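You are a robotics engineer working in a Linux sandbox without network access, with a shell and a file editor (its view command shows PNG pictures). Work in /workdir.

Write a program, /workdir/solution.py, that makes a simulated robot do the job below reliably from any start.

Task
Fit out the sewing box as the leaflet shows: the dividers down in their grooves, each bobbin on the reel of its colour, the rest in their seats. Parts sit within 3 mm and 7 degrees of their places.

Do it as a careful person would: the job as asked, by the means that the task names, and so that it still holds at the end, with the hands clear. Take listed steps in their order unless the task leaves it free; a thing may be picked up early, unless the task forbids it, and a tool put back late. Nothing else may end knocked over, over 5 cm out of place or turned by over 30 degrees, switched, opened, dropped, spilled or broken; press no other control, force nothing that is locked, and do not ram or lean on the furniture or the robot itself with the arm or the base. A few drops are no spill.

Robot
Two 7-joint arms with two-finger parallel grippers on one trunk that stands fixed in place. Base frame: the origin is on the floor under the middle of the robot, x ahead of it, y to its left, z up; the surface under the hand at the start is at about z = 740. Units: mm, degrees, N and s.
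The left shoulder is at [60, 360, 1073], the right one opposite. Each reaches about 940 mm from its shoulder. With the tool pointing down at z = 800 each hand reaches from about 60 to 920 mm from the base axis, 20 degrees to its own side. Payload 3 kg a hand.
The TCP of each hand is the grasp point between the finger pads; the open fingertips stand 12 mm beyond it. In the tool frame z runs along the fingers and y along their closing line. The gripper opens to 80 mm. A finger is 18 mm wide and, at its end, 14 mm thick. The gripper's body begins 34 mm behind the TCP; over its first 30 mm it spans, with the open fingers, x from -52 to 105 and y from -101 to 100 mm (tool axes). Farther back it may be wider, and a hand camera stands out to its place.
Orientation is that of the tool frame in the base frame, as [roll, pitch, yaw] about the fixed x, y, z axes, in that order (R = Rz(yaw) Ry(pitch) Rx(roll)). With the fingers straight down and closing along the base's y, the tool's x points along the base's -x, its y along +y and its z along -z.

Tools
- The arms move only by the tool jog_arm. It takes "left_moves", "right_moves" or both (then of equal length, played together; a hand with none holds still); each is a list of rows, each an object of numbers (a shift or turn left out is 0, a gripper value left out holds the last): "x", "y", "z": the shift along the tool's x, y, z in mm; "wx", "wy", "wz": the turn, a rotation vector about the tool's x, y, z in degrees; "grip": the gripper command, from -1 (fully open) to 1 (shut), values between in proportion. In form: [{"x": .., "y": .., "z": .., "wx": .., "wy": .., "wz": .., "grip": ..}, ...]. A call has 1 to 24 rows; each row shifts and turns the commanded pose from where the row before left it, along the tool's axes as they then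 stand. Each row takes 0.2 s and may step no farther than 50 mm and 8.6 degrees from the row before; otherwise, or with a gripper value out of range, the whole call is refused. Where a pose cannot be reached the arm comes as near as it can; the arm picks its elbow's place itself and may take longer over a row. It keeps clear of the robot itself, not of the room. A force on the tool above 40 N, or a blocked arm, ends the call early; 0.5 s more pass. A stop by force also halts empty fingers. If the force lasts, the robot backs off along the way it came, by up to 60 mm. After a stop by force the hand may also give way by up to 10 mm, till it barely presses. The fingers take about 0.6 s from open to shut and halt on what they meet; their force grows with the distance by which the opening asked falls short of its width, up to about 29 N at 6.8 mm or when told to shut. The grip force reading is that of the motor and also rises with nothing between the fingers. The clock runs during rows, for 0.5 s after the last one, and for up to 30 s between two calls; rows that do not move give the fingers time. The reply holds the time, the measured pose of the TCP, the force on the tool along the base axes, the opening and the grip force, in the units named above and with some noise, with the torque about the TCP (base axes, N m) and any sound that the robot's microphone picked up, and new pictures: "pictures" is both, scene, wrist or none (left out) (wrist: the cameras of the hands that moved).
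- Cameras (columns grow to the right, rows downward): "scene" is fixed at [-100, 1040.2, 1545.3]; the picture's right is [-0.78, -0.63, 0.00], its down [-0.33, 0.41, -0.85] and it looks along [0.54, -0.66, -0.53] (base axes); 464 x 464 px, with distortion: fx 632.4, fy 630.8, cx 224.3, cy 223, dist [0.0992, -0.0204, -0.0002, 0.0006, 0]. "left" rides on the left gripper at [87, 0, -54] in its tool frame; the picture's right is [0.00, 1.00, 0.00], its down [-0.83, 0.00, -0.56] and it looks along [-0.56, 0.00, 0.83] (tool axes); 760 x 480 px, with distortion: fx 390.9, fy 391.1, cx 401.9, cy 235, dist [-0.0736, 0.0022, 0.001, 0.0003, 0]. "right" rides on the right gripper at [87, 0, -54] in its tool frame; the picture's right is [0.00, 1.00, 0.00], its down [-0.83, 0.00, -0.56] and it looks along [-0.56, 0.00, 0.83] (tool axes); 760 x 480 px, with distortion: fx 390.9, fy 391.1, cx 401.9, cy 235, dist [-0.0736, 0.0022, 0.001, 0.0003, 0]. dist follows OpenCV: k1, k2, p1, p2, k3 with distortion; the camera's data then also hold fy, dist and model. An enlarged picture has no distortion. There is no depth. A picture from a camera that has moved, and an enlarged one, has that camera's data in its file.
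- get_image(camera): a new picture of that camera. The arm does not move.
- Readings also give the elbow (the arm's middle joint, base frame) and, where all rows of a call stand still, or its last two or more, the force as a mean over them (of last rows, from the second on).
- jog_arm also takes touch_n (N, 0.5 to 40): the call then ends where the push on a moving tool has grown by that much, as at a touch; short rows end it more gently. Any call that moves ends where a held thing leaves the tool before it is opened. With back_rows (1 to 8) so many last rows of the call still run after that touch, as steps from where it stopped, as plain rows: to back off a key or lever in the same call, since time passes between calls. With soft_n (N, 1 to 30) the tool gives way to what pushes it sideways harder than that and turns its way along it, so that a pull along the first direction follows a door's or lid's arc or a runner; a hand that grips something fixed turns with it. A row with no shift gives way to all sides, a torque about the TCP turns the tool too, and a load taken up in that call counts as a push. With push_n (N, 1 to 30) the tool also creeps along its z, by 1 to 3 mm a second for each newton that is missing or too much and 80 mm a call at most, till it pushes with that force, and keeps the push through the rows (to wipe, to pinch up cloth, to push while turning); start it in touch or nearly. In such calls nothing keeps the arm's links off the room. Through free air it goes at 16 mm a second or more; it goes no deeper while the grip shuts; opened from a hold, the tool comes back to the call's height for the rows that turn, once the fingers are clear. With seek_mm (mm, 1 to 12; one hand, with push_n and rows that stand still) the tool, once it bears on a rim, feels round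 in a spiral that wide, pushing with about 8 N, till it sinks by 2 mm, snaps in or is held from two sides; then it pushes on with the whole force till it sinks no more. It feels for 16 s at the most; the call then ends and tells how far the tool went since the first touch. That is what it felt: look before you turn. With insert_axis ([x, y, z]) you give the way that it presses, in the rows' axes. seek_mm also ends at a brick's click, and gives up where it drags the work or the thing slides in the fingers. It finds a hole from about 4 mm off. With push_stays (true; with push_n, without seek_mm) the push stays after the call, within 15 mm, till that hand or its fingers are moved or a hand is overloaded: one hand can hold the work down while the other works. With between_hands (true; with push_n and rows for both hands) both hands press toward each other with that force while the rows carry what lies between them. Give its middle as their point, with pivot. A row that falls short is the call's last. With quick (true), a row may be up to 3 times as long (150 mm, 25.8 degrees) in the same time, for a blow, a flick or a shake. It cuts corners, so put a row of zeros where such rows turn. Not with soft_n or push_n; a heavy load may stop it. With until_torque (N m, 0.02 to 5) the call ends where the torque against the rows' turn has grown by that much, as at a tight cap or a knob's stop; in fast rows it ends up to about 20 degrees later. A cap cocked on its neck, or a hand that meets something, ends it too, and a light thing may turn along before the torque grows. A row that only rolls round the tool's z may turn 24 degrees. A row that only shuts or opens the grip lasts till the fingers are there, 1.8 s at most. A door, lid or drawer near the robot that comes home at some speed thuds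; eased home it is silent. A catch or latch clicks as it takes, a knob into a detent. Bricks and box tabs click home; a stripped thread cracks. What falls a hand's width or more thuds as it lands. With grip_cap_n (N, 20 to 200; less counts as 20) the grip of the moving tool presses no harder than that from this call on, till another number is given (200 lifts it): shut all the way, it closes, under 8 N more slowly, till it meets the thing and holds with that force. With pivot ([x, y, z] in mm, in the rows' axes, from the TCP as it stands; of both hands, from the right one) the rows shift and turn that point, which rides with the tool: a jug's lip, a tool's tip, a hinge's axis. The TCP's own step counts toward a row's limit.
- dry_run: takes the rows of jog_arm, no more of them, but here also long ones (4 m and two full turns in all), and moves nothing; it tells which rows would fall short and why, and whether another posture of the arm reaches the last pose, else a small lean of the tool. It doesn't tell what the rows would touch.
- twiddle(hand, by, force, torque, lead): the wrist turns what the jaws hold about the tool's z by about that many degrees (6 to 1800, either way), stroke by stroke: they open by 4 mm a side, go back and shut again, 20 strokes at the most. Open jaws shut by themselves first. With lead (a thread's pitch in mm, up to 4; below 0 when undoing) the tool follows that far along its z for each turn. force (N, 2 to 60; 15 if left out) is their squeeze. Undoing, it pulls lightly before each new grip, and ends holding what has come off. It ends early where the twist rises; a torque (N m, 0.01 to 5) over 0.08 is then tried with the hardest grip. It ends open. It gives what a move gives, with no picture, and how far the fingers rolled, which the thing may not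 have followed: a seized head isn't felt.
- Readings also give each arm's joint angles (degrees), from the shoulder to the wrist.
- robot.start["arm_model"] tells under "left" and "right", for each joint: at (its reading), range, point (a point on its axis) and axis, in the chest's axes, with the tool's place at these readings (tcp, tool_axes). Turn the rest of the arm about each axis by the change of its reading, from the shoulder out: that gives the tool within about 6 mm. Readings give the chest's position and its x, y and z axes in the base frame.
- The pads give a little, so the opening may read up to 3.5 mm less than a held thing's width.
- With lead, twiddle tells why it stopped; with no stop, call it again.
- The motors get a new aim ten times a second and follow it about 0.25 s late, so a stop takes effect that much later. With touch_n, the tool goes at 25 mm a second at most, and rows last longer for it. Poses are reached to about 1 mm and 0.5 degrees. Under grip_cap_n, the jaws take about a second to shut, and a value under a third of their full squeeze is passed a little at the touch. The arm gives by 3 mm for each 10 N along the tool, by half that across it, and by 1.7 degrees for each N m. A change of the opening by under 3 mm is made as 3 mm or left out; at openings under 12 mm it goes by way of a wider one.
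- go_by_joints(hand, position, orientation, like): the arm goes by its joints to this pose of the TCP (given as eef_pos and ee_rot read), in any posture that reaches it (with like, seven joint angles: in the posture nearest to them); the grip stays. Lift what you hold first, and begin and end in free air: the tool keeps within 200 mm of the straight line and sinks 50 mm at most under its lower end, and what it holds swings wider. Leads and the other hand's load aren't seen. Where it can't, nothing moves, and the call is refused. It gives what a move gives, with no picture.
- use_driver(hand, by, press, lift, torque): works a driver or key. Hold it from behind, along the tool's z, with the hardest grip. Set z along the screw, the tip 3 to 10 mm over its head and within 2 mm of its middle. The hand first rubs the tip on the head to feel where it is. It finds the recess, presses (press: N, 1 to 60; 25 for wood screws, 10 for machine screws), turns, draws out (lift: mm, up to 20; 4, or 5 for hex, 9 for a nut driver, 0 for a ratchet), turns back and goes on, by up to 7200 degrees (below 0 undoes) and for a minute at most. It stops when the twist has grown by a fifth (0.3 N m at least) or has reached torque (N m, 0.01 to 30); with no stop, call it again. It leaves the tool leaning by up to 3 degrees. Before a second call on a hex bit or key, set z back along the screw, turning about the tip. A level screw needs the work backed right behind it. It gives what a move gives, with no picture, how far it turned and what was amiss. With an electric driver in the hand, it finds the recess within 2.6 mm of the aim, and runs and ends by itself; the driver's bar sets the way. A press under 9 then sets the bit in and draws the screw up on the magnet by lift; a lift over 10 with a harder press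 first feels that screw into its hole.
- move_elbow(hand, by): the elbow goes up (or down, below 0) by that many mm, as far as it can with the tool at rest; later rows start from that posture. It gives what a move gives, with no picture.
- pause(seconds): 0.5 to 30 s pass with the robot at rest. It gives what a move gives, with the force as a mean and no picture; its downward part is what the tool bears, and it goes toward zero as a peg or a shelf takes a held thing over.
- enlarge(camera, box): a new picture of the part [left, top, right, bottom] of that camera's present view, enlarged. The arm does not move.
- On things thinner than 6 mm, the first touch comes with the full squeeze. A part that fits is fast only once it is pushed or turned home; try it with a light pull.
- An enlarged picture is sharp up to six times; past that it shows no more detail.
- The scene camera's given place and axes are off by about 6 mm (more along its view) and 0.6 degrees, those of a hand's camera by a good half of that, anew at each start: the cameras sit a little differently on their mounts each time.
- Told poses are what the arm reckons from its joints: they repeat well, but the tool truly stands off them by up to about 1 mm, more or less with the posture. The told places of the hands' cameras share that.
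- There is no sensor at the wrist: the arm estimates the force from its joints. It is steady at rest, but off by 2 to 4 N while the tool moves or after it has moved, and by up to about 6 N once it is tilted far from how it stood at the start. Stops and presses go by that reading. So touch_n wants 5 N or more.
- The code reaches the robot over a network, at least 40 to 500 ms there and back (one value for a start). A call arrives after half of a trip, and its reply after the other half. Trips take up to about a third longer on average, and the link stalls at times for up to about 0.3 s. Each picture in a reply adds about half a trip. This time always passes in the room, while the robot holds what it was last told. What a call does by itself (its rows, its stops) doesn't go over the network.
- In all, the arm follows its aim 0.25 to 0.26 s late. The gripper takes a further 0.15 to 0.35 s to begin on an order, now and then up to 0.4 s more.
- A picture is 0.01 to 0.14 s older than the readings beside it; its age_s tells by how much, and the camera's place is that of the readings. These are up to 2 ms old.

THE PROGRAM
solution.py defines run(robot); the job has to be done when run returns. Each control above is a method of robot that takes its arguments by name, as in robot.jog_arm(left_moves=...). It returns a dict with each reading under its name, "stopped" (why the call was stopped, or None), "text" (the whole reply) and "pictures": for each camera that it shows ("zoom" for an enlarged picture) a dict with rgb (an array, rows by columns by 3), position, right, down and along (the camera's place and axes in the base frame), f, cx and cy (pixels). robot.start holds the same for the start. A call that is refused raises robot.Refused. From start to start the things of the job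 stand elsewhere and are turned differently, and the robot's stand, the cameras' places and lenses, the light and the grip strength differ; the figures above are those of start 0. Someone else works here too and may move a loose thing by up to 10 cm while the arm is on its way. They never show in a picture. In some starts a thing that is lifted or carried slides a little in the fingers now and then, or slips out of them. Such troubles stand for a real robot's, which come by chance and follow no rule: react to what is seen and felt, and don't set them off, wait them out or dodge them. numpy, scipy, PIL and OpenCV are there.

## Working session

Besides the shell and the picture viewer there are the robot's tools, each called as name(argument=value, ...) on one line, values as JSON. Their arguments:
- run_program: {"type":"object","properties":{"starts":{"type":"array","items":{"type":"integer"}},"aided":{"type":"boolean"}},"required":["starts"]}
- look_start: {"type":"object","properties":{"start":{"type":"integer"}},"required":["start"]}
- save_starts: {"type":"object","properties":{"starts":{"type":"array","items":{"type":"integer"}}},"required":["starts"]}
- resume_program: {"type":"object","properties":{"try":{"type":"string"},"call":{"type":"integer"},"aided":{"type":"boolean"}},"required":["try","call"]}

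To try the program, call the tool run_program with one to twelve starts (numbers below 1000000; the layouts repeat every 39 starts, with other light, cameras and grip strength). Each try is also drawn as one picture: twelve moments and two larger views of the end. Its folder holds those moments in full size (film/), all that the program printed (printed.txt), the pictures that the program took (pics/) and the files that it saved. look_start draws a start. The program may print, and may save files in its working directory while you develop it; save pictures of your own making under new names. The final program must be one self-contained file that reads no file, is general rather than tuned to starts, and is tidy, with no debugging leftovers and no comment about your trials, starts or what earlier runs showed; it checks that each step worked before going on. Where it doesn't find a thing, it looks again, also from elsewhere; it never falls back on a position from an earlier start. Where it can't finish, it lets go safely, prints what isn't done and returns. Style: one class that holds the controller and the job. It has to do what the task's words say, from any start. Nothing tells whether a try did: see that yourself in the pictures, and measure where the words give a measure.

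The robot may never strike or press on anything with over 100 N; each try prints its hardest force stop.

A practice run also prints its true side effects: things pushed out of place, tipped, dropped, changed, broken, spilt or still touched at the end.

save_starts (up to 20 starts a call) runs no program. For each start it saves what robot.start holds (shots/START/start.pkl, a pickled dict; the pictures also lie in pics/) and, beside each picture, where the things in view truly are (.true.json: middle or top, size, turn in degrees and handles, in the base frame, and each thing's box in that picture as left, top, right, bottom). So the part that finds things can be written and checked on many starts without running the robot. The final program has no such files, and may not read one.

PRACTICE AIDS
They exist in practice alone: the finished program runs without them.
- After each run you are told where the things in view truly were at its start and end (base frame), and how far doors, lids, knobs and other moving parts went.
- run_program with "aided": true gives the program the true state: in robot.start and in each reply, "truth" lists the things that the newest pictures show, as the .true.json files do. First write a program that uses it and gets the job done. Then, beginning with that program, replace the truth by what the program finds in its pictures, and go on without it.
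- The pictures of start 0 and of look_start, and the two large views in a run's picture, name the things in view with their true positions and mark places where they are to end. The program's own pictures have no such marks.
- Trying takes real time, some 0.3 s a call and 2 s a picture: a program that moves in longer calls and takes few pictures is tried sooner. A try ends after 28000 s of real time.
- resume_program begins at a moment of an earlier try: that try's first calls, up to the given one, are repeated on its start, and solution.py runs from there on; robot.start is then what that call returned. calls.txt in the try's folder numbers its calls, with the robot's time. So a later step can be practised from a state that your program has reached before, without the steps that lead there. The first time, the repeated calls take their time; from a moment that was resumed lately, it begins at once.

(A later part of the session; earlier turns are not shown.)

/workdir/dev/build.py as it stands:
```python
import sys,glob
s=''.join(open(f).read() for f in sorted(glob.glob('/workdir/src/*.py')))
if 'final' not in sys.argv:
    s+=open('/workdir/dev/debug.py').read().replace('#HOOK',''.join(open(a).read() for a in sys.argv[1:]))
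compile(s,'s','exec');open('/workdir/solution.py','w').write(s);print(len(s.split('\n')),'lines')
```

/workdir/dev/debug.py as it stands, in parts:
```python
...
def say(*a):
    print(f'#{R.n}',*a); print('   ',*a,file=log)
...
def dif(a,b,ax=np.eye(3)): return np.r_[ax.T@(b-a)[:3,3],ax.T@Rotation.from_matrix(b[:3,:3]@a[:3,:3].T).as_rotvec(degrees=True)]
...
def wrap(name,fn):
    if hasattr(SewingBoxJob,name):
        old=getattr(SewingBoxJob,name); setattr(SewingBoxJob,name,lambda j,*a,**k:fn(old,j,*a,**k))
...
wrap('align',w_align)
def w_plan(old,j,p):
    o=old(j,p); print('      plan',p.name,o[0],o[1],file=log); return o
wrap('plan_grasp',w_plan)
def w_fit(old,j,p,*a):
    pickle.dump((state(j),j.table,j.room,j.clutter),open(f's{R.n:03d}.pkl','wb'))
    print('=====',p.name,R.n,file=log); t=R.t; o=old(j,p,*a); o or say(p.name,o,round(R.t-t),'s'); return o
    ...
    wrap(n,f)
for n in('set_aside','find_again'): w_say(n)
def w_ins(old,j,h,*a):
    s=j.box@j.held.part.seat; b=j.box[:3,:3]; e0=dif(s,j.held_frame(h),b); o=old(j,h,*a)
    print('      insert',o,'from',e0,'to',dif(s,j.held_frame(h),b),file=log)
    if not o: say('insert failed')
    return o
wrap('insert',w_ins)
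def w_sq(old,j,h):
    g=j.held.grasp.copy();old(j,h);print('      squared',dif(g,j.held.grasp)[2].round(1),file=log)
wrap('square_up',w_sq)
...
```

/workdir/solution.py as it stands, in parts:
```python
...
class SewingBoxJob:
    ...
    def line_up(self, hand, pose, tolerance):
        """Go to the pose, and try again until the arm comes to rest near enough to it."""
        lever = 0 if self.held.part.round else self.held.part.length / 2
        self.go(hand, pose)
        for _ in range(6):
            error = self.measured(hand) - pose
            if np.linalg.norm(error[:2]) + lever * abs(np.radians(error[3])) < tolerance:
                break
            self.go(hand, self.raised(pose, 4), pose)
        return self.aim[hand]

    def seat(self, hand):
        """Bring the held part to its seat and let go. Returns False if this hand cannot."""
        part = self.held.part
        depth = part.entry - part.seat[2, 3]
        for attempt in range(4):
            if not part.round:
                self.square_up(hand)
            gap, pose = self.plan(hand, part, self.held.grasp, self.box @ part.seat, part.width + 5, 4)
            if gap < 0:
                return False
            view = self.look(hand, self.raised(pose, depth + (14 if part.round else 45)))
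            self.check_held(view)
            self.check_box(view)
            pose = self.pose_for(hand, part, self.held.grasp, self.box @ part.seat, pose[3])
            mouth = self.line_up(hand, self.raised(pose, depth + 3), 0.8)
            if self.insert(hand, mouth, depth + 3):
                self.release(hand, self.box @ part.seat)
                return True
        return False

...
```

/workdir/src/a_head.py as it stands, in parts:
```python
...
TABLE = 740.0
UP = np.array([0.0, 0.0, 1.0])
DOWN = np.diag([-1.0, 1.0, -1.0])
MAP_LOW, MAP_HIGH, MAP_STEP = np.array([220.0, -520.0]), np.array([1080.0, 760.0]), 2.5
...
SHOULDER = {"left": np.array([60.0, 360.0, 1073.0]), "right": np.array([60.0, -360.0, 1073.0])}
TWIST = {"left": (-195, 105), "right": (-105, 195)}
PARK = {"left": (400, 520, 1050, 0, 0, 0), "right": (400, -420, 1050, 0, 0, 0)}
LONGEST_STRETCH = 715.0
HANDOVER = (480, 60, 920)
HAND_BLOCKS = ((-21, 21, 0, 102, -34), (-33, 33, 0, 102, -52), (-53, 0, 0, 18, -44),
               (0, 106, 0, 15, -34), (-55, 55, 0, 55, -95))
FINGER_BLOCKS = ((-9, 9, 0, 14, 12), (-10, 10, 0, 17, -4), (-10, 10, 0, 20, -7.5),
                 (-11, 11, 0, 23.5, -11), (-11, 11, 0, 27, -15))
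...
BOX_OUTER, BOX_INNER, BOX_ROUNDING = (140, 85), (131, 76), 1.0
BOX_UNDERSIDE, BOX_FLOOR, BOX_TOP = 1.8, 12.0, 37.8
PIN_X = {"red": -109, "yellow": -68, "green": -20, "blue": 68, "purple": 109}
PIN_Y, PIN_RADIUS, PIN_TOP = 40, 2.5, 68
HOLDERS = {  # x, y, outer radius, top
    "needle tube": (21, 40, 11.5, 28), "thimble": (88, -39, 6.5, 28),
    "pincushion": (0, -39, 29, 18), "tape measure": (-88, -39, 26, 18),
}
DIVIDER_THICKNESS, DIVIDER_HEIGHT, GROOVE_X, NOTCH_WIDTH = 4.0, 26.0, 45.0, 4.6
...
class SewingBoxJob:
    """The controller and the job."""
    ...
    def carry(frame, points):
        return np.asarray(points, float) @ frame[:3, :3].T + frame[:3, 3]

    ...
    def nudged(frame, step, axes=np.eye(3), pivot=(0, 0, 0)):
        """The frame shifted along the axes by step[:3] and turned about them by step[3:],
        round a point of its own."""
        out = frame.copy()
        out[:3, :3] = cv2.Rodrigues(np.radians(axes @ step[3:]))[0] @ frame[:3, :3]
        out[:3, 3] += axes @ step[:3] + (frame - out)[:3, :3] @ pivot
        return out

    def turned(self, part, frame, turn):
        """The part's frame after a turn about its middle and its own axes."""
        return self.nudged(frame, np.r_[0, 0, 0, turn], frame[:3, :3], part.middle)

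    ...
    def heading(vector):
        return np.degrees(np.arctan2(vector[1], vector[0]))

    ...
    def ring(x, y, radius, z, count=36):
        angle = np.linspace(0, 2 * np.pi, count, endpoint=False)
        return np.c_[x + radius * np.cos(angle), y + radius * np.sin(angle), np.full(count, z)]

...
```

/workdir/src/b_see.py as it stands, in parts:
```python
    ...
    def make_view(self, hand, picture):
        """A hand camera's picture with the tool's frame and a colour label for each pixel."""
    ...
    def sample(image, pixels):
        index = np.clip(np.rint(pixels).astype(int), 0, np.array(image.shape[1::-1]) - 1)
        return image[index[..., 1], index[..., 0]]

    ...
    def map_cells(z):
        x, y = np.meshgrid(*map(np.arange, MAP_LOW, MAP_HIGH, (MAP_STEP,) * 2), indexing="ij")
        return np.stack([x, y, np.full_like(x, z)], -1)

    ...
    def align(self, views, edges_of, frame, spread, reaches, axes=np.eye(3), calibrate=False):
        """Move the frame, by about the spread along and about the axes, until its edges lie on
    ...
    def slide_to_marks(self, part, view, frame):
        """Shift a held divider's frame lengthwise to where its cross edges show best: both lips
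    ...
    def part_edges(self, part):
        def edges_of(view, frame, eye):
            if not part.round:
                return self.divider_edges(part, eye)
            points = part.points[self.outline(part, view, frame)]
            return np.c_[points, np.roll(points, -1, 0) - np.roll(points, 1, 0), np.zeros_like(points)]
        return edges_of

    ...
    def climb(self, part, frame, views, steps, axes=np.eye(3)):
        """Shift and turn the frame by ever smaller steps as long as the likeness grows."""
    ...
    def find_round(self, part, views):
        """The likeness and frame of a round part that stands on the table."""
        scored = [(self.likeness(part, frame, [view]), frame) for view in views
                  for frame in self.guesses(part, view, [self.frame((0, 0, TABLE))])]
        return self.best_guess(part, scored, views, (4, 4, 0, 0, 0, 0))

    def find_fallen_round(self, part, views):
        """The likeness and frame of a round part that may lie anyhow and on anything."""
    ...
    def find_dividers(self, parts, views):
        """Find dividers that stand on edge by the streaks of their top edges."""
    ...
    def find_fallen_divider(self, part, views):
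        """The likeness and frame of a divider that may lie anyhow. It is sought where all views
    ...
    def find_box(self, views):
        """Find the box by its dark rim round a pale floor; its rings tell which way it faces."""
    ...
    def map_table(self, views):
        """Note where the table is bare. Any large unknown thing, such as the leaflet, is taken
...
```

View /workdir/pics/a.png

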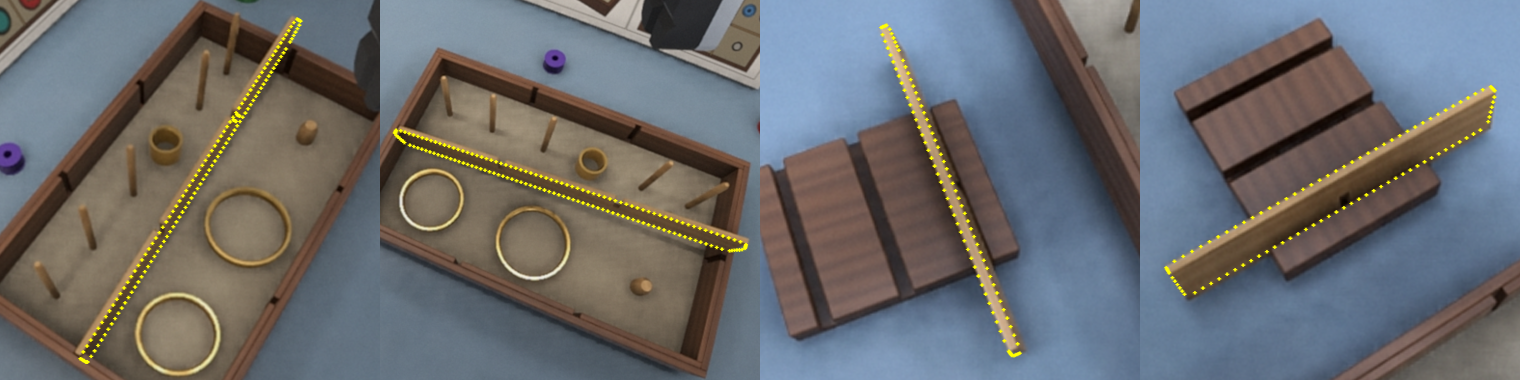

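```bash
cd /workdir; cat > src/c_move.py <<'E'
    # ---------------------------------------------------------------- moving

    def measured(self, hand):
        """The hand's pose as read, with its yaw counted on from the aim."""
        tool = Rotation.from_euler("xyz", self.read[hand + "_ee_rot"], degrees=True).as_matrix()
        angles = self.angles(tool @ DOWN)
        angles[0] += 360 * round((self.aim[hand][3] - angles[0]) / 360)
        return np.r_[self.read[hand + "_eef_pos"], angles]

    def load(self, hand):
        return self.held if self.held and self.held.hand == hand else None

    def held_frame(self):
        return self.tool(self.measured(self.held.hand)) @ self.held.grasp

    @staticmethod
    def raised(pose, by):
        return pose + np.r_[0, 0, by, 0, 0, 0]

    @staticmethod
    def between(start, end, pace=45):
        """The poses after the start on a straight way to the end, one for each row."""
        change = end - start
        count = max(np.linalg.norm(change[:3]) / pace, np.abs(change[3:]).sum() / 8.4)
        return list(np.linspace(start, end, int(count) + 2)[1:])

    def jog(self, hand, poses, opening=None, look=False, pressing=False, **options):
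        """Run through the poses. Returns whether the hand got to the last one."""
        while poses:
            batch, poses = poses[:24], poses[24:]
            rows = []
            for start, end in zip([self.aim[hand]] + batch, batch):
                step = np.linalg.inv(self.tool(start)) @ self.tool(end)
                turn = Rotation.from_matrix(step[:3, :3]).as_rotvec(degrees=True)
                rows.append(dict(zip(("x", "y", "z", "wx", "wy", "wz"), np.r_[step[:3, 3], turn].tolist())))
            if opening is not None:
                rows[0]["grip"] = float(np.clip(1 - opening / 40, -1, 1))
            if look and not poses:
                options["pictures"] = "wrist"
            self.read.update(self.robot.jog_arm(**{hand + "_moves": rows}, **options))
            self.aim[hand] = batch[-1]
            error = self.measured(hand) - self.aim[hand]
            arrived = not self.read["stopped"] and np.abs(error).max() < 8
            if not (arrived and pressing):
                self.aim[hand] = self.aim[hand] + error * (0.25 if arrived and np.abs(error).max() < 1.5 else 1)
            if self.load(hand) and self.read[hand + "_width"] < max(self.held.width - 7, 0.6):
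                self.held.part.frame = self.frame(np.r_[self.aim[hand][:2], TABLE - 50])
                self.held = None
                raise RuntimeError("it slipped out of the fingers")
            if not arrived:
                return False
        return True

    def go(self, hand, *legs, **options):
        """Go through free air, with a short halt after each leg: a pose or a list of poses."""
        poses = [self.aim[hand]]
        for leg in legs:
            for pose in np.atleast_2d(leg):
                poses += self.between(poses[-1], pose)
            poses.append(poses[-1])
        if not self.jog(hand, poses[1:], **options):
            raise RuntimeError(f"the {hand} hand did not get through: {self.read['stopped'] or 'out of reach'}")

    def feel(self, hand, pose, pace, force):
        """Go toward the pose until the hand meets something. Returns whether it did."""
        return not self.jog(hand, self.between(self.aim[hand], pose, pace), touch_n=force)

    def travel(self, hand, goal, **options):
        """Rise, cross over everything and come down at the goal; an idle hand waits aside."""
        other = "left" if hand == "right" else "right"
        if not self.load(other) and np.abs(self.aim[other] - PARK[other]).max() > 20 and np.any(goal != PARK[hand]):
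            self.travel(other, np.array(PARK[other], float))
        start = self.aim[hand]
        legs = []
        if np.linalg.norm((goal - start)[:2]) > 15 or np.abs(goal - start)[3:].max() > 6:
            load = self.load(hand)
            hanging = 12
            if load:
                lowest = min(self.carry(self.tool(pose) @ load.grasp, load.part.hull)[:, 2].min() - pose[2] for pose in (start, goal))
                hanging = max(hanging, (3 if load.part.round else 10) - lowest)
            obstacles = self.obstacles(load and load.part)
            for z in TABLE + PIN_TOP + hanging + np.arange(12, 300, 20):
                ends = [self.raised(pose, max(z - pose[2], 0)) for pose in (start, goal)]
                legs = [ends[0], [self.drawn_in(hand, pose) for pose in self.between(*ends, 35)] + ends[1:]]
                if all(self.clearance(pose, 80, obstacles) > 12 for pose in legs[1]):
                    break
        self.go(hand, *legs, goal, **options)

    def drawn_in(self, hand, pose):
        """The pose, moved toward the shoulder until it is in easy reach."""
        inward = (SHOULDER[hand] - pose[:3]) * [1, 1, 0]
        while self.spare_reach(hand, pose) < 12:
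            pose = pose + np.r_[3 * inward / np.linalg.norm(inward), 0, 0, 0]
        return pose

    def look(self, hand, pose, **options):
        self.travel(hand, pose, look=True, **options)
        return self.make_view(hand, self.read["pictures"][hand])

    def look_at(self, hand, target, distance, slant=25, turn=0):
        """A view of the target from the shoulder's side, more slanted where the reach is short."""
        yaw = self.heading(target - SHOULDER[hand]) + turn
        ahead = np.degrees(np.arccos(self.mount[hand][2, 2]))
        for slant in (slant, slant + 10, slant + 20):
            pose = self.view_pose(hand, target, distance, yaw, ahead - slant)
            if self.spare_reach(hand, pose) > -60:
                break
        pose = self.drawn_in(hand, pose)
        obstacles = self.obstacles()
        while self.clearance(pose, 80, obstacles) < 25 and pose[2] < TABLE + 400:
            pose = self.raised(pose, 20)
        return self.look(hand, pose, opening=None if self.load(hand) else 80)

    def view_pose(self, hand, target, distance, yaw, pitch):
        pose = np.array([0, 0, 0, yaw, pitch, 0], float)
        pose[:3] = target - self.carry(self.tool(pose) @ self.mount[hand], UP * distance)
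        return pose

    def grip(self, hand, opening):
        self.jog(hand, [self.aim[hand]], opening=opening, pressing=True)
        return self.read[hand + "_width"]

    # ---------------------------------------------------------------- planning

    def spare_reach(self, hand, pose):
        """How much farther from the shoulder the wrist's centre could be."""
        along = self.tool(pose)[:3, 2]
        wrist = pose[:3] - 207 * along - SHOULDER[hand]
        across = wrist - along * (wrist @ along)
        return LONGEST_STRETCH - np.linalg.norm(wrist - 88 * across / np.linalg.norm(across))

    def yaws(self, hand, point, first=0, step=5):
        """The yaws in steps from the first that the wrist can turn to at the point."""
        low, high = self.heading(point - SHOULDER[hand]) + TWIST[hand]
        return first + step * np.arange(np.ceil((low - first) / step), (high - first) / step)

    def obstacles(self, without=None, near=None):
        """Points on the tops of all that the hand has to keep clear of."""
        clouds = [self.clutter]
        clouds += [self.carry(part.frame, part.hull) for part in self.parts
                   if part.frame is not None and part is not without]
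        if self.box is not None:
            fittings = [self.ring(x, y, radius, top) for x, y, radius, top in HOLDERS.values()]
            fittings += [self.ring(x, PIN_Y, PIN_RADIUS, PIN_TOP, 6) for x in PIN_X.values()]
            for half in (BOX_OUTER, BOX_INNER):
                corners = np.c_[np.array([(1, 1), (-1, 1), (-1, -1), (1, -1)]) * half, np.full(4, BOX_TOP)]
                fittings += map(np.linspace, corners, np.roll(corners, 1, 0), (40, 70, 40, 70))
            clouds.append(self.carry(self.box, np.vstack(fittings)))
        cloud = np.vstack(clouds)
        return cloud if near is None else cloud[np.linalg.norm(cloud[:, :2] - near[:2], axis=1) < 220]

    def clearance(self, pose, opening, obstacles):
        """The least gap between the hand and the obstacles or the table; below 0 they overlap."""
        tool = self.tool(pose)
        x, y, z = ((obstacles - pose[:3]) @ tool[:3, :3]).T
        blocks = np.vstack([HAND_BLOCKS, np.add(FINGER_BLOCKS, [0, 0, opening / 2, opening / 2, 0])])
        x0, x1, y0, y1, bottom = blocks.T[..., None]
        out = np.array([np.maximum(x0 - x, x - x1), np.maximum(np.where(y0, y0, -y1) - abs(y), abs(y) - y1), z - bottom])
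        gaps = np.linalg.norm(np.maximum(out, 0), axis=0) + np.minimum(out.max(axis=0), 0)
        rise = tool[2, :3]
        lowest = pose[2] + np.minimum(x0 * rise[0], x1 * rise[0]) - y1 * abs(rise[1]) + bottom * rise[2]
        return min(gaps.min(initial=99), 3 * (lowest.min() - TABLE))

    def leeway(self, hand, pose, opening, obstacles):
        """The clearance at the pose, less where the hand can barely reach it and rise from it."""
        spare = min(self.spare_reach(hand, pose), self.spare_reach(hand, self.raised(pose, 90)))
        return min(self.clearance(pose, opening, obstacles), 1 + spare / 3) if spare > 0 else -np.inf

    def pose_for(self, part, grasp, target, yaw):
        """The pose near the yaw that brings the part, lying in the tool as the grasp says, to
        the target. A round part may be turned any way about its axis, a divider end for end."""
        if part.round:
            axis = DOWN @ grasp[:3, 2]
            angles = np.r_[yaw, np.degrees([-np.arcsin(axis[0]), np.arctan2(axis[1], axis[2])])]
            return np.r_[target[:3, 3] - self.carry(self.tool(np.r_[0, 0, 0, angles]), grasp[:3, 3]), angles]
        wanted = self.tool(np.array([0, 0, 0, yaw, 0, 0]))
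        tool = max((target @ self.frame(0, (flip, 0, 0)) @ np.linalg.inv(grasp) for flip in (0, 180)),
                   key=lambda tool: np.sum(tool[:3, :3] * wanted[:3, :3] * [1, 1, 9]))
        own, pitch, _ = self.angles(tool[:3, :3] @ DOWN)
        return np.r_[tool[:3, 3], own + 360 * round((yaw - own) / 360), pitch, 0]

    def plan(self, hand, part, grasp, target, opening, enough, step=5):
        """The best pose in reach for the part at the target, and its clearance."""
        obstacles = self.obstacles(part, near=target[:3, 3])
        outward = self.heading(target[:3, 3] - SHOULDER[hand])
        best = (-np.inf, -np.inf, None)
        for yaw in self.yaws(hand, target[:3, 3], self.heading(target[:, 0]), step if part.round else 180):
            pose = self.pose_for(part, grasp, target, yaw)
            gap = self.leeway(hand, pose, opening, obstacles)
            merit = min(gap, enough) - abs(yaw - outward) / 200
            if merit > best[0] and abs(pose[3] - yaw) < 45:
                best = (merit, gap, pose)
        return best[1:]

    def plain_grasp(self, part, pitch=0):
        """The grasp from above on a part that stands; a short divider is held off its middle."""
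        lift = max(part.hold, 2.5 + 12 * np.cos(np.radians(pitch)) + 9 * np.sin(np.radians(pitch)))
        aside = 5 * (pitch > 40) if part.round else 0 if part.long else -20
        return np.linalg.inv(self.tool(np.array([aside, 0, lift, 0, pitch, 0])))

    def end_grasp(self, part):
        """The grasp by its edges on the end of a divider that lies flat."""
        return np.linalg.inv(self.tool(np.array([min(part.length / 2 - 11, 95), -10.8, DIVIDER_HEIGHT / 2, 0, 0, 90])))

    def plan_standing(self, part):
        """The hand, pose and grasp for a part that stands: upright if it can be, and by a hand
        that can also seat it if there is one."""
        best = (-np.inf, None)
        for pitch, hand in product((0, 10, 20, 30, 38, 46) if part.round else (0,), SHOULDER):
            grasp = self.plain_grasp(part, pitch)
            gap, pose = self.plan(hand, part, grasp, part.frame, part.width + 14, 7, 10)
            if min(gap, 5) - pitch / 10 > best[0]:
                direct = self.plan(hand, part, grasp, self.box @ part.seat, part.width + 5, 4, 10)[0] > 0.5
                merit = min(gap, 5) - pitch / 10 - 1.5 * (not direct)
                if merit > best[0] and gap > 0 and (direct or part.round):
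                    best = (merit, (hand, pose, grasp))
        return best[1]

    def plan_flat(self, part, frame):
        """The right hand's hold on the end of a divider that lies flat on the table."""
        gap, pose = self.plan("right", part, self.end_grasp(part), frame, DIVIDER_HEIGHT + 14, 7)
        return ("right", pose, self.end_grasp(part)) if gap > 0 else None

    def plan_passing(self, part):
        """The left hand's hold on a divider that the right hand holds up."""
        return "left", self.pose_for(part, self.plain_grasp(part), part.frame, 0), self.plain_grasp(part)

    def rescue_grasps(self, part, hand):
        """Poses, with their cost and the part's width between the pads, that lift a fallen part."""
        frame, middle = part.frame, self.carry(part.frame, part.middle)
        if part.round:
            flipped = [self.turned(part, frame, (180, 0, 0))] * part.either_way
            for own, yaw, pitch in product([frame] + flipped, self.yaws(hand, middle, 0, 10), (-20, -10, 0, 20)):
                ahead, aside, up = self.frame(0, (yaw, 0, 0))[:3, :3].T @ own[:3, 2]
                righted = pitch + np.degrees(np.arctan2(-ahead, up)) + 360 * (up < -0.9 and ahead > 0)
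                if abs(aside) < 0.26:
                    point = self.carry(own, UP * max(part.middle[2], min(part.hold, 2 * part.middle[2] - 9)))
                    ground = self.carry(own, part.hull)[:, 2].min()
                    point[2] = max(point[2], ground + 14.5, middle[2] + part.width / 2 - 20)
                    yield 4 * abs(aside) + abs(righted - np.clip(righted, -20, 60)) / 12, np.r_[point, yaw, pitch, 0], part.width
            return
        for yaw, along in product(self.yaws(hand, middle, self.heading(frame[:, 0]), 180),
                                  np.arange(15 - part.length / 2, part.length / 2 - 14, 8)):
            angles = yaw, -np.degrees(np.arcsin(frame[2, 0])) * np.sign(np.cos(np.radians(yaw - self.heading(frame[:, 0])))), 0
            axes = self.frame(0, angles)[:3, :3]
            across, rise = np.abs(frame[:3, 2] @ axes[:, 1:]) * DIVIDER_HEIGHT / 2
            point = middle + along * frame[:3, 0]
            if across > 7.5:
                yield abs(along) / 50 + rise / 4, np.r_[point + (10.8 - rise) * axes[:, 2], angles], 2 * across + 2
            if rise > 7.5:
                yield abs(along) / 50 + across / 4, np.r_[point + (rise - 2) * axes[:, 2], angles], 2 * across + 4

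    def plan_rescue(self, part):
        """The hand, pose and width of the best hold on a fallen part."""
        obstacles = self.obstacles(part)
        best = (-np.inf, None)
        for hand in SHOULDER:
            for cost, pose, width in self.rescue_grasps(part, hand):
                if 5 - cost > best[0]:
                    for slack in (12, 6):
                        gap = min(self.leeway(hand, self.raised(pose, by), width + slack, obstacles) for by in (1.5, 20))
                        merit = min(gap, 5) - cost - 8 * (gap < 0) - (12 - slack) / 3
                        if merit > best[0] and gap > -4:
                            best = (merit, (hand, pose, width + slack))
        if best[1] is None:
            raise RuntimeError("no hand can get at it")
        return best[1]

    def resting_leans(self):
        """The hand's pitch and roll in which to let go of the held part on the table, best first:
        a round part upright, a divider flat or else so that it falls flat."""
        part, grasp = self.held.part, self.held.grasp
        if part.round:
            axis = DOWN @ grasp[:3, 2]
            upright = np.degrees(np.arctan2(-axis[0], axis[2]))
            upright += 360 * (upright < -120)
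            return [(pitch, 0) for pitch in np.clip(upright, -20, (72, 64, 56, 48))]
        pitch = np.degrees(np.arctan(grasp[2, 0] / grasp[0, 0]))
        return [(pitch, 0 if self.held.width > 12 else 22)]

    def plan_rest(self):
        """The pose in which to let go of the held part on a bare spot, and its frame then."""
        part, hand, grasp = self.held.part, self.held.hand, self.held.grasp
        obstacles = self.obstacles(part)
        nearest = KDTree(obstacles[:, :2])
        cells = self.map_cells(TABLE)[::8, ::8][self.room[::8, ::8] > 45]
        cells = cells[nearest.query(cells[:, :2])[0] > 50]
        cost = np.linalg.norm(cells - self.aim[hand][:3], axis=1) + 0.5 * np.linalg.norm(cells - self.box[:3, 3], axis=1)
        for cell in cells[np.argsort(cost)]:
            if any(self.spare_reach(taker, np.r_[cell + 15 * UP, 0, 0, 0]) < 40 for taker in ("left", "right")[:2 - part.round]):
                continue
            for yaw in sorted(self.yaws(hand, cell, 0, 15), key=lambda yaw: abs(yaw - self.aim[hand][3])):
                options = []
                for index, lean in enumerate(self.resting_leans()):
                    points = self.carry(self.tool(np.r_[0, 0, 0, yaw, lean]) @ grasp, part.hull)
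                    pose = np.r_[cell - np.r_[points.mean(axis=0)[:2], points[:, 2].min()], yaw, lean]
                    drop = max(0, 0.5 - self.clearance(pose, self.held.width + 8, obstacles[:0]) / 3)
                    options.append((drop + 3 * index, self.raised(pose, drop)))
                pose = min(options, key=lambda option: option[0])[1]
                frame = self.tool(pose) @ grasp
                points = self.carry(frame, part.hull)[:, :2]
                if (self.sample(self.room.T, (points - MAP_LOW) / MAP_STEP).min() > 15 and nearest.query(points)[0].min() > 22
                        and self.leeway(hand, self.raised(pose, 2), self.held.width + 10, obstacles) > 5
                        and (part.round or self.held.width < 12 or self.plan_flat(part, frame))):
                    return pose, frame
        raise RuntimeError("there is no room to set it down")

E
cat > src/d_job.py <<'E'
    # ---------------------------------------------------------------- looking around

    def overview(self, shift=0):
        spots = {"left": ((540, 150, 20), (560, 450, 20), (780, 450, 30), (780, 150, 30)),
                 "right": ((540, -280, 20), (540, -40, 20), (780, -40, 30), (780, -280, 30))}
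        views = []
        for hand in spots:
            for x, y, slant in spots[hand]:
                target = np.array([x - shift, y + shift, TABLE])
                views.append(self.look(hand, self.view_pose(hand, target, 420, 0, 34 - slant), opening=80))
        return views

    def look_round(self, spot, distance, hand=None):
        hand = hand or min(SHOULDER, key=lambda hand: np.linalg.norm(SHOULDER[hand] - spot))
        turns = (70, 0, -70) if hand == "left" else (-70, 0, 70)
        return [self.look_at(hand, np.r_[spot[:2], TABLE + 10], distance, 25, turn) for turn in turns]

    def survey(self):
        """Find the box, learn from it how the cameras sit, and then find all parts."""
        for shift in (0, 50, -50):
            views = self.overview(shift)
            self.box = self.find_box(views)
            if self.box is not None:
                break
        else:
            raise RuntimeError("the box was not found")
        self.map_table(views)
        for hand, turns in (("right", (-50, 50, 0)), ("left", (0, 85, -90))):
            close = [self.look_at(hand, self.box[:3, 3], 310, 30, turn) for turn in turns]
            self.box, _ = self.align(close, self.box_edges, self.box, (10, 10, 0.3, 0, 0, 3), (12, 8, 5, 3, 2), calibrate=True)
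        self.map_table(views)
        self.find_dividers([part for part in self.parts if not part.round], views)
        for part in self.parts:
            if part.round:
                score, frame = self.find_round(part, views)
                part.frame = frame if score > 0.45 else None

    def search(self, part, views):
        """The part's frame in whatever stance the views show it, or None."""
        if part.round:
            score, frame = self.find_round(part, views)
            if score < 0.8:
                fallen = self.find_fallen_round(part, views)
                if fallen[0] > score + 0.08:
                    score, frame = fallen
        else:
            score, frame = self.find_fallen_divider(part, views)
        return frame if score > 0.45 else None

    def find_again(self, part, attempt):
        """Look round the part's last place and, failing that, over the whole table, until the
        part is seen from near by."""
        searched_all = False
        for distance in (340, 290, 290, 290):
            if part.frame is None and not searched_all:
                part.frame, searched_all = self.search(part, self.overview(20 * (attempt % 3))), True
            if part.frame is None:
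                break
            spot = self.carry(part.frame, part.middle)
            part.frame = self.search(part, self.look_round(spot, distance))
            if part.frame is not None and np.linalg.norm((self.carry(part.frame, part.middle) - spot)[:2]) < 110:
                return
        if part.frame is None:
            raise RuntimeError("it was not found")

    def pinpoint(self, part, view):
        """The part's frame from a close view."""
        frame = part.frame
        if part.round:
            score, frame = self.climb(part, frame, [view], (3, 3, 0, 0, 0, 0))
            if score > 0.45:
                return self.align([view], self.part_edges(part), frame, (2, 2, 0, 0, 0, 0), (4, 2))[0]
        else:
            axes = self.frame(0, (self.heading(frame[:, 0]), 0, 0))[:3, :3]
            for _ in range(2):
                fitted, met = self.align([view], self.part_edges(part), frame, (5, 3, 0, 0, 0, 2), (12, 8, 4, 2), axes)
                if met > 0.6:
                    return fitted
                frame = self.climb(part, frame, [view], (4, 4, 0, 0, 0, 2), axes)[1]
        raise RuntimeError("it is not where it was")

    def check_box(self, view):
        frame, met = self.align([view], self.box_edges, self.box, (1, 1, 0, 0, 0, 0.3), (8, 4, 2))
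        if met < 0.25:
            views = self.look_round(self.box[:3, 3], 360, view.hand)
            frame = self.find_box(views)
            if frame is None:
                raise RuntimeError("the box is not where it was")
            frame = max((frame, frame @ self.frame(0, (180, 0, 0))), key=lambda frame: frame[:3, 0] @ self.box[:3, 0])
            frame = self.align(views, self.box_edges, frame, (3, 3, 0, 0, 0, 1), (4, 2))[0]
        self.box = frame
        for part in self.parts:
            if part.done:
                part.frame = self.box @ part.seat

    def check_held(self, view):
        """Measure how the held part lies in the tool. Returns whether that is known well."""
        part, axes, edges = self.held.part, view.tool[:3, :3], self.part_edges(self.held.part)
        before = view.tool @ self.held.grasp
        if part.round:
            frame, met = self.align([view], edges, before, (1, 0.5, 0.5, 0.3, 0.5, 0), (6, 4, 2), axes)
            if met < 0.5 or np.linalg.norm(frame - before) > 2:
                return False
        else:
            frame = self.align([view], edges, before, (0, 1, 0, 0, 0, 0.5), (9, 6, 3), axes)[0]
            frame = self.align([view], edges, self.slide_to_marks(part, view, frame), (0.5, 0.5, 0, 0, 0, 0.3), (3, 2), axes)[0]
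        self.held.grasp = np.linalg.inv(view.tool) @ frame
        return True

    def sits(self, part, views):
        """Whether the views show the part in its place."""
        seat = self.box @ part.seat
        frame, met = self.align(views, self.part_edges(part), seat, (1, 1, 0, 0, 0, 0), (4, 2))
        return met > 0.4 and np.linalg.norm(frame - seat) < 2.5

    # ---------------------------------------------------------------- handling

    def pick(self, part, planner):
        """Take the part after a close look, in the way that the planner gives."""
        for _ in range(3):
            plan = planner(part)
            if plan is None:
                raise RuntimeError("no hand can get at it")
            hand, pose, grasp = plan
            opening = 14 + (part.width if part.round else np.ptp(self.carry(grasp, part.hull)[:, 1]))
            if part.round:
                view = self.look(hand, self.raised(pose, max(60, part.hold + 15)), opening=opening)
            else:
                back = np.r_[self.carry(self.tool(pose), (part.length / 2 - 60, 0, -120)), pose[3:]]
                view = self.look(hand, self.drawn_in(hand, back), opening=60)
            before, part.frame = part.frame, self.pinpoint(part, view)
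            if np.linalg.norm(part.frame - before) < 4:
                break
        self.take(hand, part, self.pose_for(part, grasp, part.frame, pose[3]), opening)

    def take(self, hand, part, pose, opening):
        """Come down to the pose, shut the fingers on the part and lift it. If the other hand
        holds the part, that hand lets go and draws back."""
        above = self.raised(pose, 45)
        self.travel(hand, above, opening=opening)
        for pace, force in ((5, 8), (2, 12)):
            if self.aim[hand][2] > pose[2] + 1:
                self.jog(hand, self.between(self.aim[hand], pose, pace) + [pose], touch_n=force)
        if self.measured(hand)[2] > pose[2] + 3:
            raise RuntimeError("the fingers met something on the way down")
        width = self.grip(hand, 0)
        if not (part.width - 7 < width < part.width + 4 if part.round else 0.6 < width < DIVIDER_HEIGHT + 3):
            raise RuntimeError("the fingers did not get hold of it")
        grasp = self.squared(part, np.linalg.inv(self.tool(self.measured(hand))) @ part.frame, width)
        giver, self.held = self.held, SimpleNamespace(part=part, hand=hand, grasp=grasp, width=width)
        if giver:
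            self.grip(giver.hand, giver.width + 16)
            self.go(giver.hand, np.r_[self.carry(self.tool(self.aim[giver.hand]), -120 * UP), self.aim[giver.hand][3:]])
        self.go(hand, above)

    def squared(self, part, grasp, width):
        """The grasp after the pads have centred the part and turned it square to them."""
        if part.round:
            axis = grasp[:3, 2]
            square = axis * [1, 0, 1]
        else:
            axis = grasp[:3, 1 if width < 12 else 2]
            square = axis * [0, 1, 0]
        turn = Rotation.align_vectors([square], [axis])[0].as_rotvec(degrees=True)
        grasp = self.nudged(grasp, np.r_[0, 0, 0, turn], pivot=np.linalg.inv(grasp)[:3, 3])
        grasp[1, 3] -= self.carry(grasp, part.middle)[1]
        return grasp

    def release(self, frame, rise=60):
        """Let go and rise. Returns a view of the part."""
        held, self.held = self.held, None
        held.part.frame = frame
        self.grip(held.hand, max(held.width + 7, 12))
        return self.look(held.hand, self.raised(self.aim[held.hand], rise))

    def set_down(self):
        """Put the held part on a bare spot of the table."""
        part, hand = self.held.part, self.held.hand
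        pose, frame = self.plan_rest()
        self.travel(hand, self.raised(pose, 25))
        self.feel(hand, self.raised(pose, -8), 2.5, 7)
        self.release(self.frame(np.r_[self.carry(frame, part.middle)[:2], TABLE]) if part.round else frame)

    def pass_over(self, part):
        """Take a flat divider with the right hand, turn it upright and give it to the left."""
        self.pick(part, lambda part: self.plan_flat(part, part.frame))
        place = (self.frame(HANDOVER) @ np.linalg.inv(self.held.grasp))[:3, 3]
        self.travel("right", np.r_[place, 0, 0, 0])
        self.go("right", np.r_[place, 0, 0, 90])
        part.frame = self.held_frame()
        self.pick(part, self.plan_passing)

    def fetch(self, part):
        """Get the part into a hand as it is to go into the box. A fallen part may first have to
        be righted, or laid where it can be taken; then no hand holds it yet."""
        height, tilt = self.carry(part.frame, part.middle)[2] - TABLE, self.tilt(part.frame)
        if tilt < (6 if part.round else 25) and self.plan_standing(part):
            self.pick(part, self.plan_standing)
        elif not part.round and height < 4.5 and abs(tilt - 90) < 8 and self.plan_flat(part, part.frame):
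            yaw = self.heading(part.frame[:, 2]) - 90
            part.frame = self.frame(np.r_[self.carry(part.frame, part.middle)[:2], TABLE + 2], (yaw, 0, -90)) @ self.frame(-part.middle)
            self.pass_over(part)
        else:
            hand, pose, opening = self.plan_rescue(part)
            self.take(hand, part, pose, opening)
            self.set_down()

    def square_up(self):
        """Stand the held divider on the box's rim. That turns it level between the fingers and
        tells how low it hangs; if it has slid up or down, the fingers take hold anew."""
        part, hand = self.held.part, self.held.hand
        self.held.grasp[:3, :3] = np.rint(self.held.grasp[:3, :3])
        self.held.grasp[2, 3] = part.hold
        options = []
        for side in (1, -1):
            across = side * np.abs(part.seat[:2, 1]) * np.add(BOX_OUTER, BOX_INNER) / 2
            rim = self.box @ self.frame(np.r_[across, BOX_TOP], self.angles(part.seat))
            gap, pose = self.plan(hand, part, self.held.grasp, rim, 12, 4)
            if gap > 0:
                options.append((min(gap, 8) - np.linalg.norm((pose - self.aim[hand])[:3]) / 500, pose))
        if not options:
            raise RuntimeError("the box's rim is not free")
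        pose = max(options, key=lambda option: option[0])[1]
        self.travel(hand, self.raised(pose, 30))
        if not self.feel(hand, self.raised(pose, -16), 2, 12):
            raise RuntimeError("it did not come to stand on the rim")
        if abs(self.measured(hand)[2] - pose[2]) > 2:
            held, self.held = self.held, None
            self.grip(hand, 12)
            self.jog(hand, [pose, pose])
            self.held = held
            self.grip(hand, 0)
        self.held.grasp[2, 3] += self.measured(hand)[2] - pose[2]

    def line_up(self, pose, tolerance):
        """Go to the pose, and try again until the arm comes to rest near enough to it."""
        part, hand = self.held.part, self.held.hand
        lever = 0 if part.round else part.length / 2
        self.go(hand, pose)
        for _ in range(6):
            error = self.measured(hand) - pose
            if np.linalg.norm(error[:2]) + lever * abs(np.radians(error[3])) < tolerance:
                break
            self.go(hand, self.raised(pose, 4), pose)

    def insert(self, depth):
        """Lower the held part from above its seat. Returns whether it came to rest down in it."""
        part, hand = self.held.part, self.held.hand
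        mouth = self.aim[hand]
        if part.round:
            entered, near, beyond = (self.raised(mouth, -by) for by in (min(9, depth - 3), depth - 3, depth + 4))
            poses = self.between(mouth, entered, 1.5) + self.between(entered, near, 5) + self.between(near, beyond, 1.5)
            self.jog(hand, poses, touch_n=7)
        else:
            self.work_in(hand, mouth)
            self.feel(hand, self.raised(mouth, -depth - 4), 2, 8)
        return abs(self.held_frame()[2, 3] - (self.box @ part.seat)[2, 3]) < 2

    def work_in(self, hand, mouth):
        """Lower a divider with a small circling motion, so that each end finds its groove."""
        along, across = self.tool(mouth)[:3, :2].T
        poses = [self.raised(mouth, -2)]
        for row, size in enumerate([0.6] * 4 + [1] * 12 + [0.5] * 3):
            angle = np.radians(60 * row)
            shift = size * (1.2 * np.sin(angle) * across + 0.6 * np.cos(angle) * along)
            poses.append(self.raised(mouth, -3 - 0.25 * row) + np.r_[shift, 0, 0, 0])
        self.jog(hand, poses + [self.raised(mouth, -8)], pressing=True)

    def seat(self):
        """Bring the held part down into its seat. Returns False if this hold will not do."""
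        part, hand = self.held.part, self.held.hand
        depth = part.entry - part.seat[2, 3] + 3
        for _ in range(3 if part.round else 6):
            if not part.round:
                self.square_up()
            gap, pose = self.plan(hand, part, self.held.grasp, self.box @ part.seat, part.width + 5, 4)
            if gap < 0:
                return False
            view = self.look(hand, self.raised(pose, depth + (11 if part.round else 42)))
            if not self.check_held(view):
                return False
            self.check_box(view)
            pose = self.raised(self.pose_for(part, self.held.grasp, self.box @ part.seat, pose[3]), depth)
            self.travel(hand, pose)
            self.line_up(pose, 0.8)
            if self.insert(depth):
                return True
        return False

    # ---------------------------------------------------------------- the job

    def fit(self, part):
        """Work at one part until it is seen to sit in its place."""
        placed = part.frame is not None
        for attempt in range(8):
            try:
                if not self.held:
                    if not placed:
                        self.find_again(part, attempt)
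                    placed = False
                    self.fetch(part)
                if self.held and self.seat():
                    view = self.release(self.box @ part.seat)
                    self.sits(part, [view])
                    return True
                elif self.held:
                    self.set_down()
                    placed = part.round
            except (RuntimeError, self.robot.Refused) as trouble:
                print(f"{part.name}: {trouble}")
                placed = False
                self.back_off()
        return False

    def back_off(self):
        for hand in SHOULDER:
            if self.aim[hand][2] < TABLE + 140:
                if not self.load(hand):
                    self.grip(hand, max(self.read[hand + "_width"] + 6, 12))
                self.jog(hand, self.between(self.aim[hand], self.raised(self.aim[hand], 70), 20))

    def run(self):
        self.survey()
        for part in self.parts:
            part.done = self.fit(part)
            if not part.done:
                print("not done:", part.name)
                break
        for hand in SHOULDER:
            self.travel(hand, np.array(PARK[hand], float))


def run(robot):
    SewingBoxJob(robot).run()
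E
python3 - <<'E'
def sub(f,a,b,n=1):
    s=open(f).read(); assert s.count(a)>=1,(f,a); open(f,'w').write(s.replace(a,b) if n==0 else s.replace(a,b,n))
D='src/d_job.py'
sub(D,"""            self.travel(hand, pose)
            self.line_up""","""            self.line_up""")
sub(D,"""        self.go(hand, pose)
        for _ in range(6):""","""        self.travel(hand, pose)
        for _ in range(6):""")
G='dev/debug.py'
s=open(G).read()
a=s.index("def w_plan(");b=s.index("def w_fit(")
s=s[:a]+'''def w_take(old,j,h,p,pose,o):
    print('      take',p.name,h,pose,round(o,1),file=log); return old(j,h,p,pose,o)
wrap('take',w_take)
def w_sits(old,j,p,v):
    o=old(j,p,v)
    if not o: say('not seen in place',p.name,len(v))
    return o
wrap('sits',w_sits)
def truth_of(j,p,near):
    key=p.name.replace('first ','').replace('second ','').split()
    c=[t for t in j.read.get('truth') or [] if all(k in t['name'] for k in key)]
    return min(c,key=lambda t:np.linalg.norm(t['centre']-near),default=None)
def w_again(old,j,p,a):
    try: old(j,p,a)
    finally:
        if p.frame is not None:
            m=j.carry(p.frame,p.middle);t=truth_of(j,p,m);say('found',p.name,m.round(),'tilt',round(j.tilt(p.frame)),*(['true',t['centre'],t['tilt']] if t else []))
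wrap('find_again',w_again)
def w_held(old,j,v):
    p=j.held.part;f=v.tool@j.held.grasp;mid=j.carry(f,p.middle);t=truth_of(j,p,mid)
    if t:
        d=v.tool[:3,:3].T@(t['centre']-mid)
        print('      true',d,t['tilt'],file=log)
        if np.linalg.norm(d)>2.5 or t['tilt']>1: say('SLID',p.name,d.round(1),t['tilt'])
    g=j.held.grasp.copy();o=old(j,v);print('      fit',o,dif(g,j.held.grasp),file=log)
    if not o: say('hold unsure',p.name)
    return o
wrap('check_held',w_held)
'''+s[b:]
s=s.replace("for n in('set_aside','find_again')","for n in('set_down','pass_over','plan_rescue')")
s=s.replace("def w_ins(old,j,h,*a):","def w_ins(old,j,*a):").replace("j.held_frame(h)","j.held_frame()").replace("o=old(j,h,*a)","o=old(j,*a)")
s=s.replace("def w_sq(old,j,h):","def w_sq(old,j):").replace("old(j,h);print('      squared'","old(j);print('      squared'")
open(G,'w').write(s)
E
cat > dev/h_drop.py <<'E'
# practice hook: let go of chosen parts in mid-carry, stop after N parts
import random
DROPS={}; LAST=3
def w_travel(old,j,hand,goal,**k):
    h=j.load(hand)
    if h and h.part.name in DROPS and sys._getframe(2).f_code.co_name in('square_up','look') and np.linalg.norm((goal-j.aim[hand])[:2])>60:
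        share=DROPS.pop(h.part.name);a=j.aim[hand].copy();a[2]=TABLE+PIN_TOP+h.part.hold+(15 if h.part.round else 22);b=goal.copy();b[2]=a[2]
        j.go(hand,a);way=j.between(a,a+(b-a)*share,35);way=way[-24:] if len(way)<=24 or not j.jog(hand,way[:-24]) else way[-24:]
        n=max(len(way)-3,0)
        if n: j.jog(hand,way[:n])
        say('DROP',h.part.name,round(share,2));j.jog(hand,way[n:],opening=h.width+12)
        h.part.frame=j.frame(np.r_[j.aim[hand][:2],TABLE-50]);j.held=None
        raise RuntimeError('dropped')
    return old(j,hand,goal,**k)
wrap('travel',w_travel)
def w_run(old,j):
    rng=random.Random(str(j.read['left_eef_pos'])+SEED)
    for n in WHICH: DROPS[n]=rng.uniform(0.1,1)
    full=j.parts
    j.survey()
    for p in j.parts:
        if p.name in ONLY: p.done=j.fit(p); say(p.name,p.done)
    for hand in SHOULDER: j.travel(hand,np.array(PARK[hand],float))
wrap('run',w_run)
E
cat > dev/c1.py <<'E'
SEED='a';WHICH=ONLY=['long divider','first short divider','second short divider']
E
python3 dev/build.py dev/h_drop.py dev/c1.py
```

```text
1388 lines
```

run_program(starts=[0], aided=true)

```text
start 0: the program ran to its end; ended at 764 s after 236 calls; force stops 3, the hardest at 40 N; side effects: none; picture: runs/020_start0/film.png
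truly, at the start (base frame, mm): sewing box middle [471.0, 194.0, 774.0], turned -35.0 degrees; long divider middle [693.0, 483.0, 759.0], turned 4.0 degrees; short divider middle [695.0, 447.0, 759.0], turned 4.0 degrees; short divider middle [698.0, 411.0, 759.0], turned 4.0 degrees; red cotton reel middle [693.0, 174.0, 760.0], turned -11.0 degrees; red bobbin middle [832.0, -180.0, 746.0], turned 47.0 degrees; yellow cotton reel middle [364.0, -42.0, 760.0], turned 55.0 degrees; yellow bobbin middle [504.0, -216.0, 746.0], turned -144.0 degrees; green cotton reel middle [516.0, -66.0, 760.0], turned -149.0 degrees; green bobbin middle [788.0, 157.0, 746.0], turned -129.0 degrees; blue cotton reel middle [777.0, 215.0, 760.0], turned -106.0 degrees; blue bobbin middle [560.0, -138.0, 746.0], turned -90.0 degrees; purple cotton reel middle [678.0, -245.0, 760.0], turned -7.0 degrees; purple bobbin middle [673.0, 272.0, 746.0], turned 84.0 degrees; needle tube middle [742.0, 38.0, 772.0], turned 68.0 degrees; round tape measure middle [640.0, -155.0, 750.0], turned -127.0 degrees
truly, at the end (base frame, mm): sewing box middle [471.0, 194.0, 774.0], turned -35.0 degrees; long divider middle [537.0, 281.0, 742.0], turned -31.0 degrees; short divider middle [660.0, 61.0, 742.0], turned -90.0 degrees; short divider middle [420.0, 60.0, 742.0], turned 150.0 degrees; red cotton reel middle [693.0, 174.0, 760.0], turned -11.0 degrees; red bobbin middle [832.0, -180.0, 746.0], turned 47.0 degrees; yellow cotton reel middle [364.0, -42.0, 760.0], turned 55.0 degrees; yellow bobbin middle [504.0, -216.0, 746.0], turned -144.0 degrees; green cotton reel middle [516.0, -66.0, 760.0], turned -149.0 degrees; green bobbin middle [788.0, 157.0, 746.0], turned -129.0 degrees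; blue cotton reel middle [777.0, 215.0, 760.0], turned -106.0 degrees; blue bobbin middle [560.0, -138.0, 746.0], turned -90.0 degrees; purple cotton reel middle [678.0, -245.0, 760.0], turned -7.0 degrees; purple bobbin middle [673.0, 272.0, 746.0], turned 84.0 degrees; needle tube middle [742.0, 38.0, 772.0], turned 68.0 degrees; round tape measure middle [640.0, -155.0, 750.0], turned -127.0 degrees
 hardest at 40 N']
#199   !  ['stops so far: 3, the hardest at 40 N']
#200   !  ['stops so far: 3, the hardest at 40 N']
#201   !  ['stops so far: 3, the hardest at 40 N']
#202   !  ['stops so far: 3, the hardest at 40 N']
#203   !  ['stops so far: 3, the hardest at 40 N']
#203 found second short divider [660.  60. 743.] tilt 79 true [660.0, 60.0, 742.0] 90
#203 plan_rescue
#204   !  ['stops so far: 3, the hardest at 40 N']
#205   ! row 10 (left hand): touch ['stops so far: 3, the hardest at 40 N']
#206   !  ['stops so far: 3, the hardest at 40 N']
#207   !  ['stops so far: 3, the hardest at 40 N']
#208   !  ['stops so far: 3, the hardest at 40 N']
#208 set_down
#209   !  ['stops so far: 3, the hardest at 40 N']
#210   ! row 13 (left hand): touch ['stops so far: 3, the hardest at 40 N']
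#211   !  ['stops so far: 3, the hardest at 40 N']
#212   !  ['stops so far: 3, the hardest at 40 N']
#213   !  ['stops so far: 3, the hardest at 40 N']
#214   !  ['stops so far: 3, the hardest at 40 N']
#215   !  ['stops so far: 3, the hardest at 40 N']
#215 found second short divider [660.  59. 743.] tilt 79 true [660.0, 60.0, 742.0] 90
#215 plan_rescue
#216   !  ['stops so far: 3, the hardest at 40 N']
#217   !  ['stops so far: 3, the hardest at 40 N']
#218   !  ['stops so far: 3, the hardest at 40 N']
#219   !  ['stops so far: 3, the hardest at 40 N']
#219 set_down
#220   !  ['stops so far: 3, the hardest at 40 N']
#221   ! row 13 (left hand): touch ['stops so far: 3, the hardest at 40 N']
#222   !  ['stops so far: 3, the hardest at 40 N']
#223   !  ['stops so far: 3, the hardest at 40 N']
#224   !  ['stops so far: 3, the hardest at 40 N']
#225   !  ['stops so far: 3, the hardest at 40 N']
#226   !  ['stops so far: 3, the hardest at 40 N']
#226 found second short divider [660.  60. 743.] tilt 78 true [660.0, 60.0, 742.0] 90
#226 plan_rescue
#227   !  ['stops so far: 3, the hardest at 40 N']
#228   !  ['stops so far: 3, the hardest at 40 N']
#229   !  ['stops so far: 3, the hardest at 40 N']
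#230   !  ['stops so far: 3, the hardest at 40 N']
#230 set_down
#231   !  ['stops so far: 3, the hardest at 40 N']
#232   ! row 14 (left hand): touch ['stops so far: 3, the hardest at 40 N']
#233   !  ['stops so far: 3, the hardest at 40 N']
#234   !  ['stops so far: 3, the hardest at 40 N']
#234 second short divider False 251 s
#234 second short divider False
#235   !  ['stops so far: 3, the hardest at 40 N']
#236   !  ['stops so far: 3, the hardest at 40 N']
#236 end 764.3 cpu 90
```

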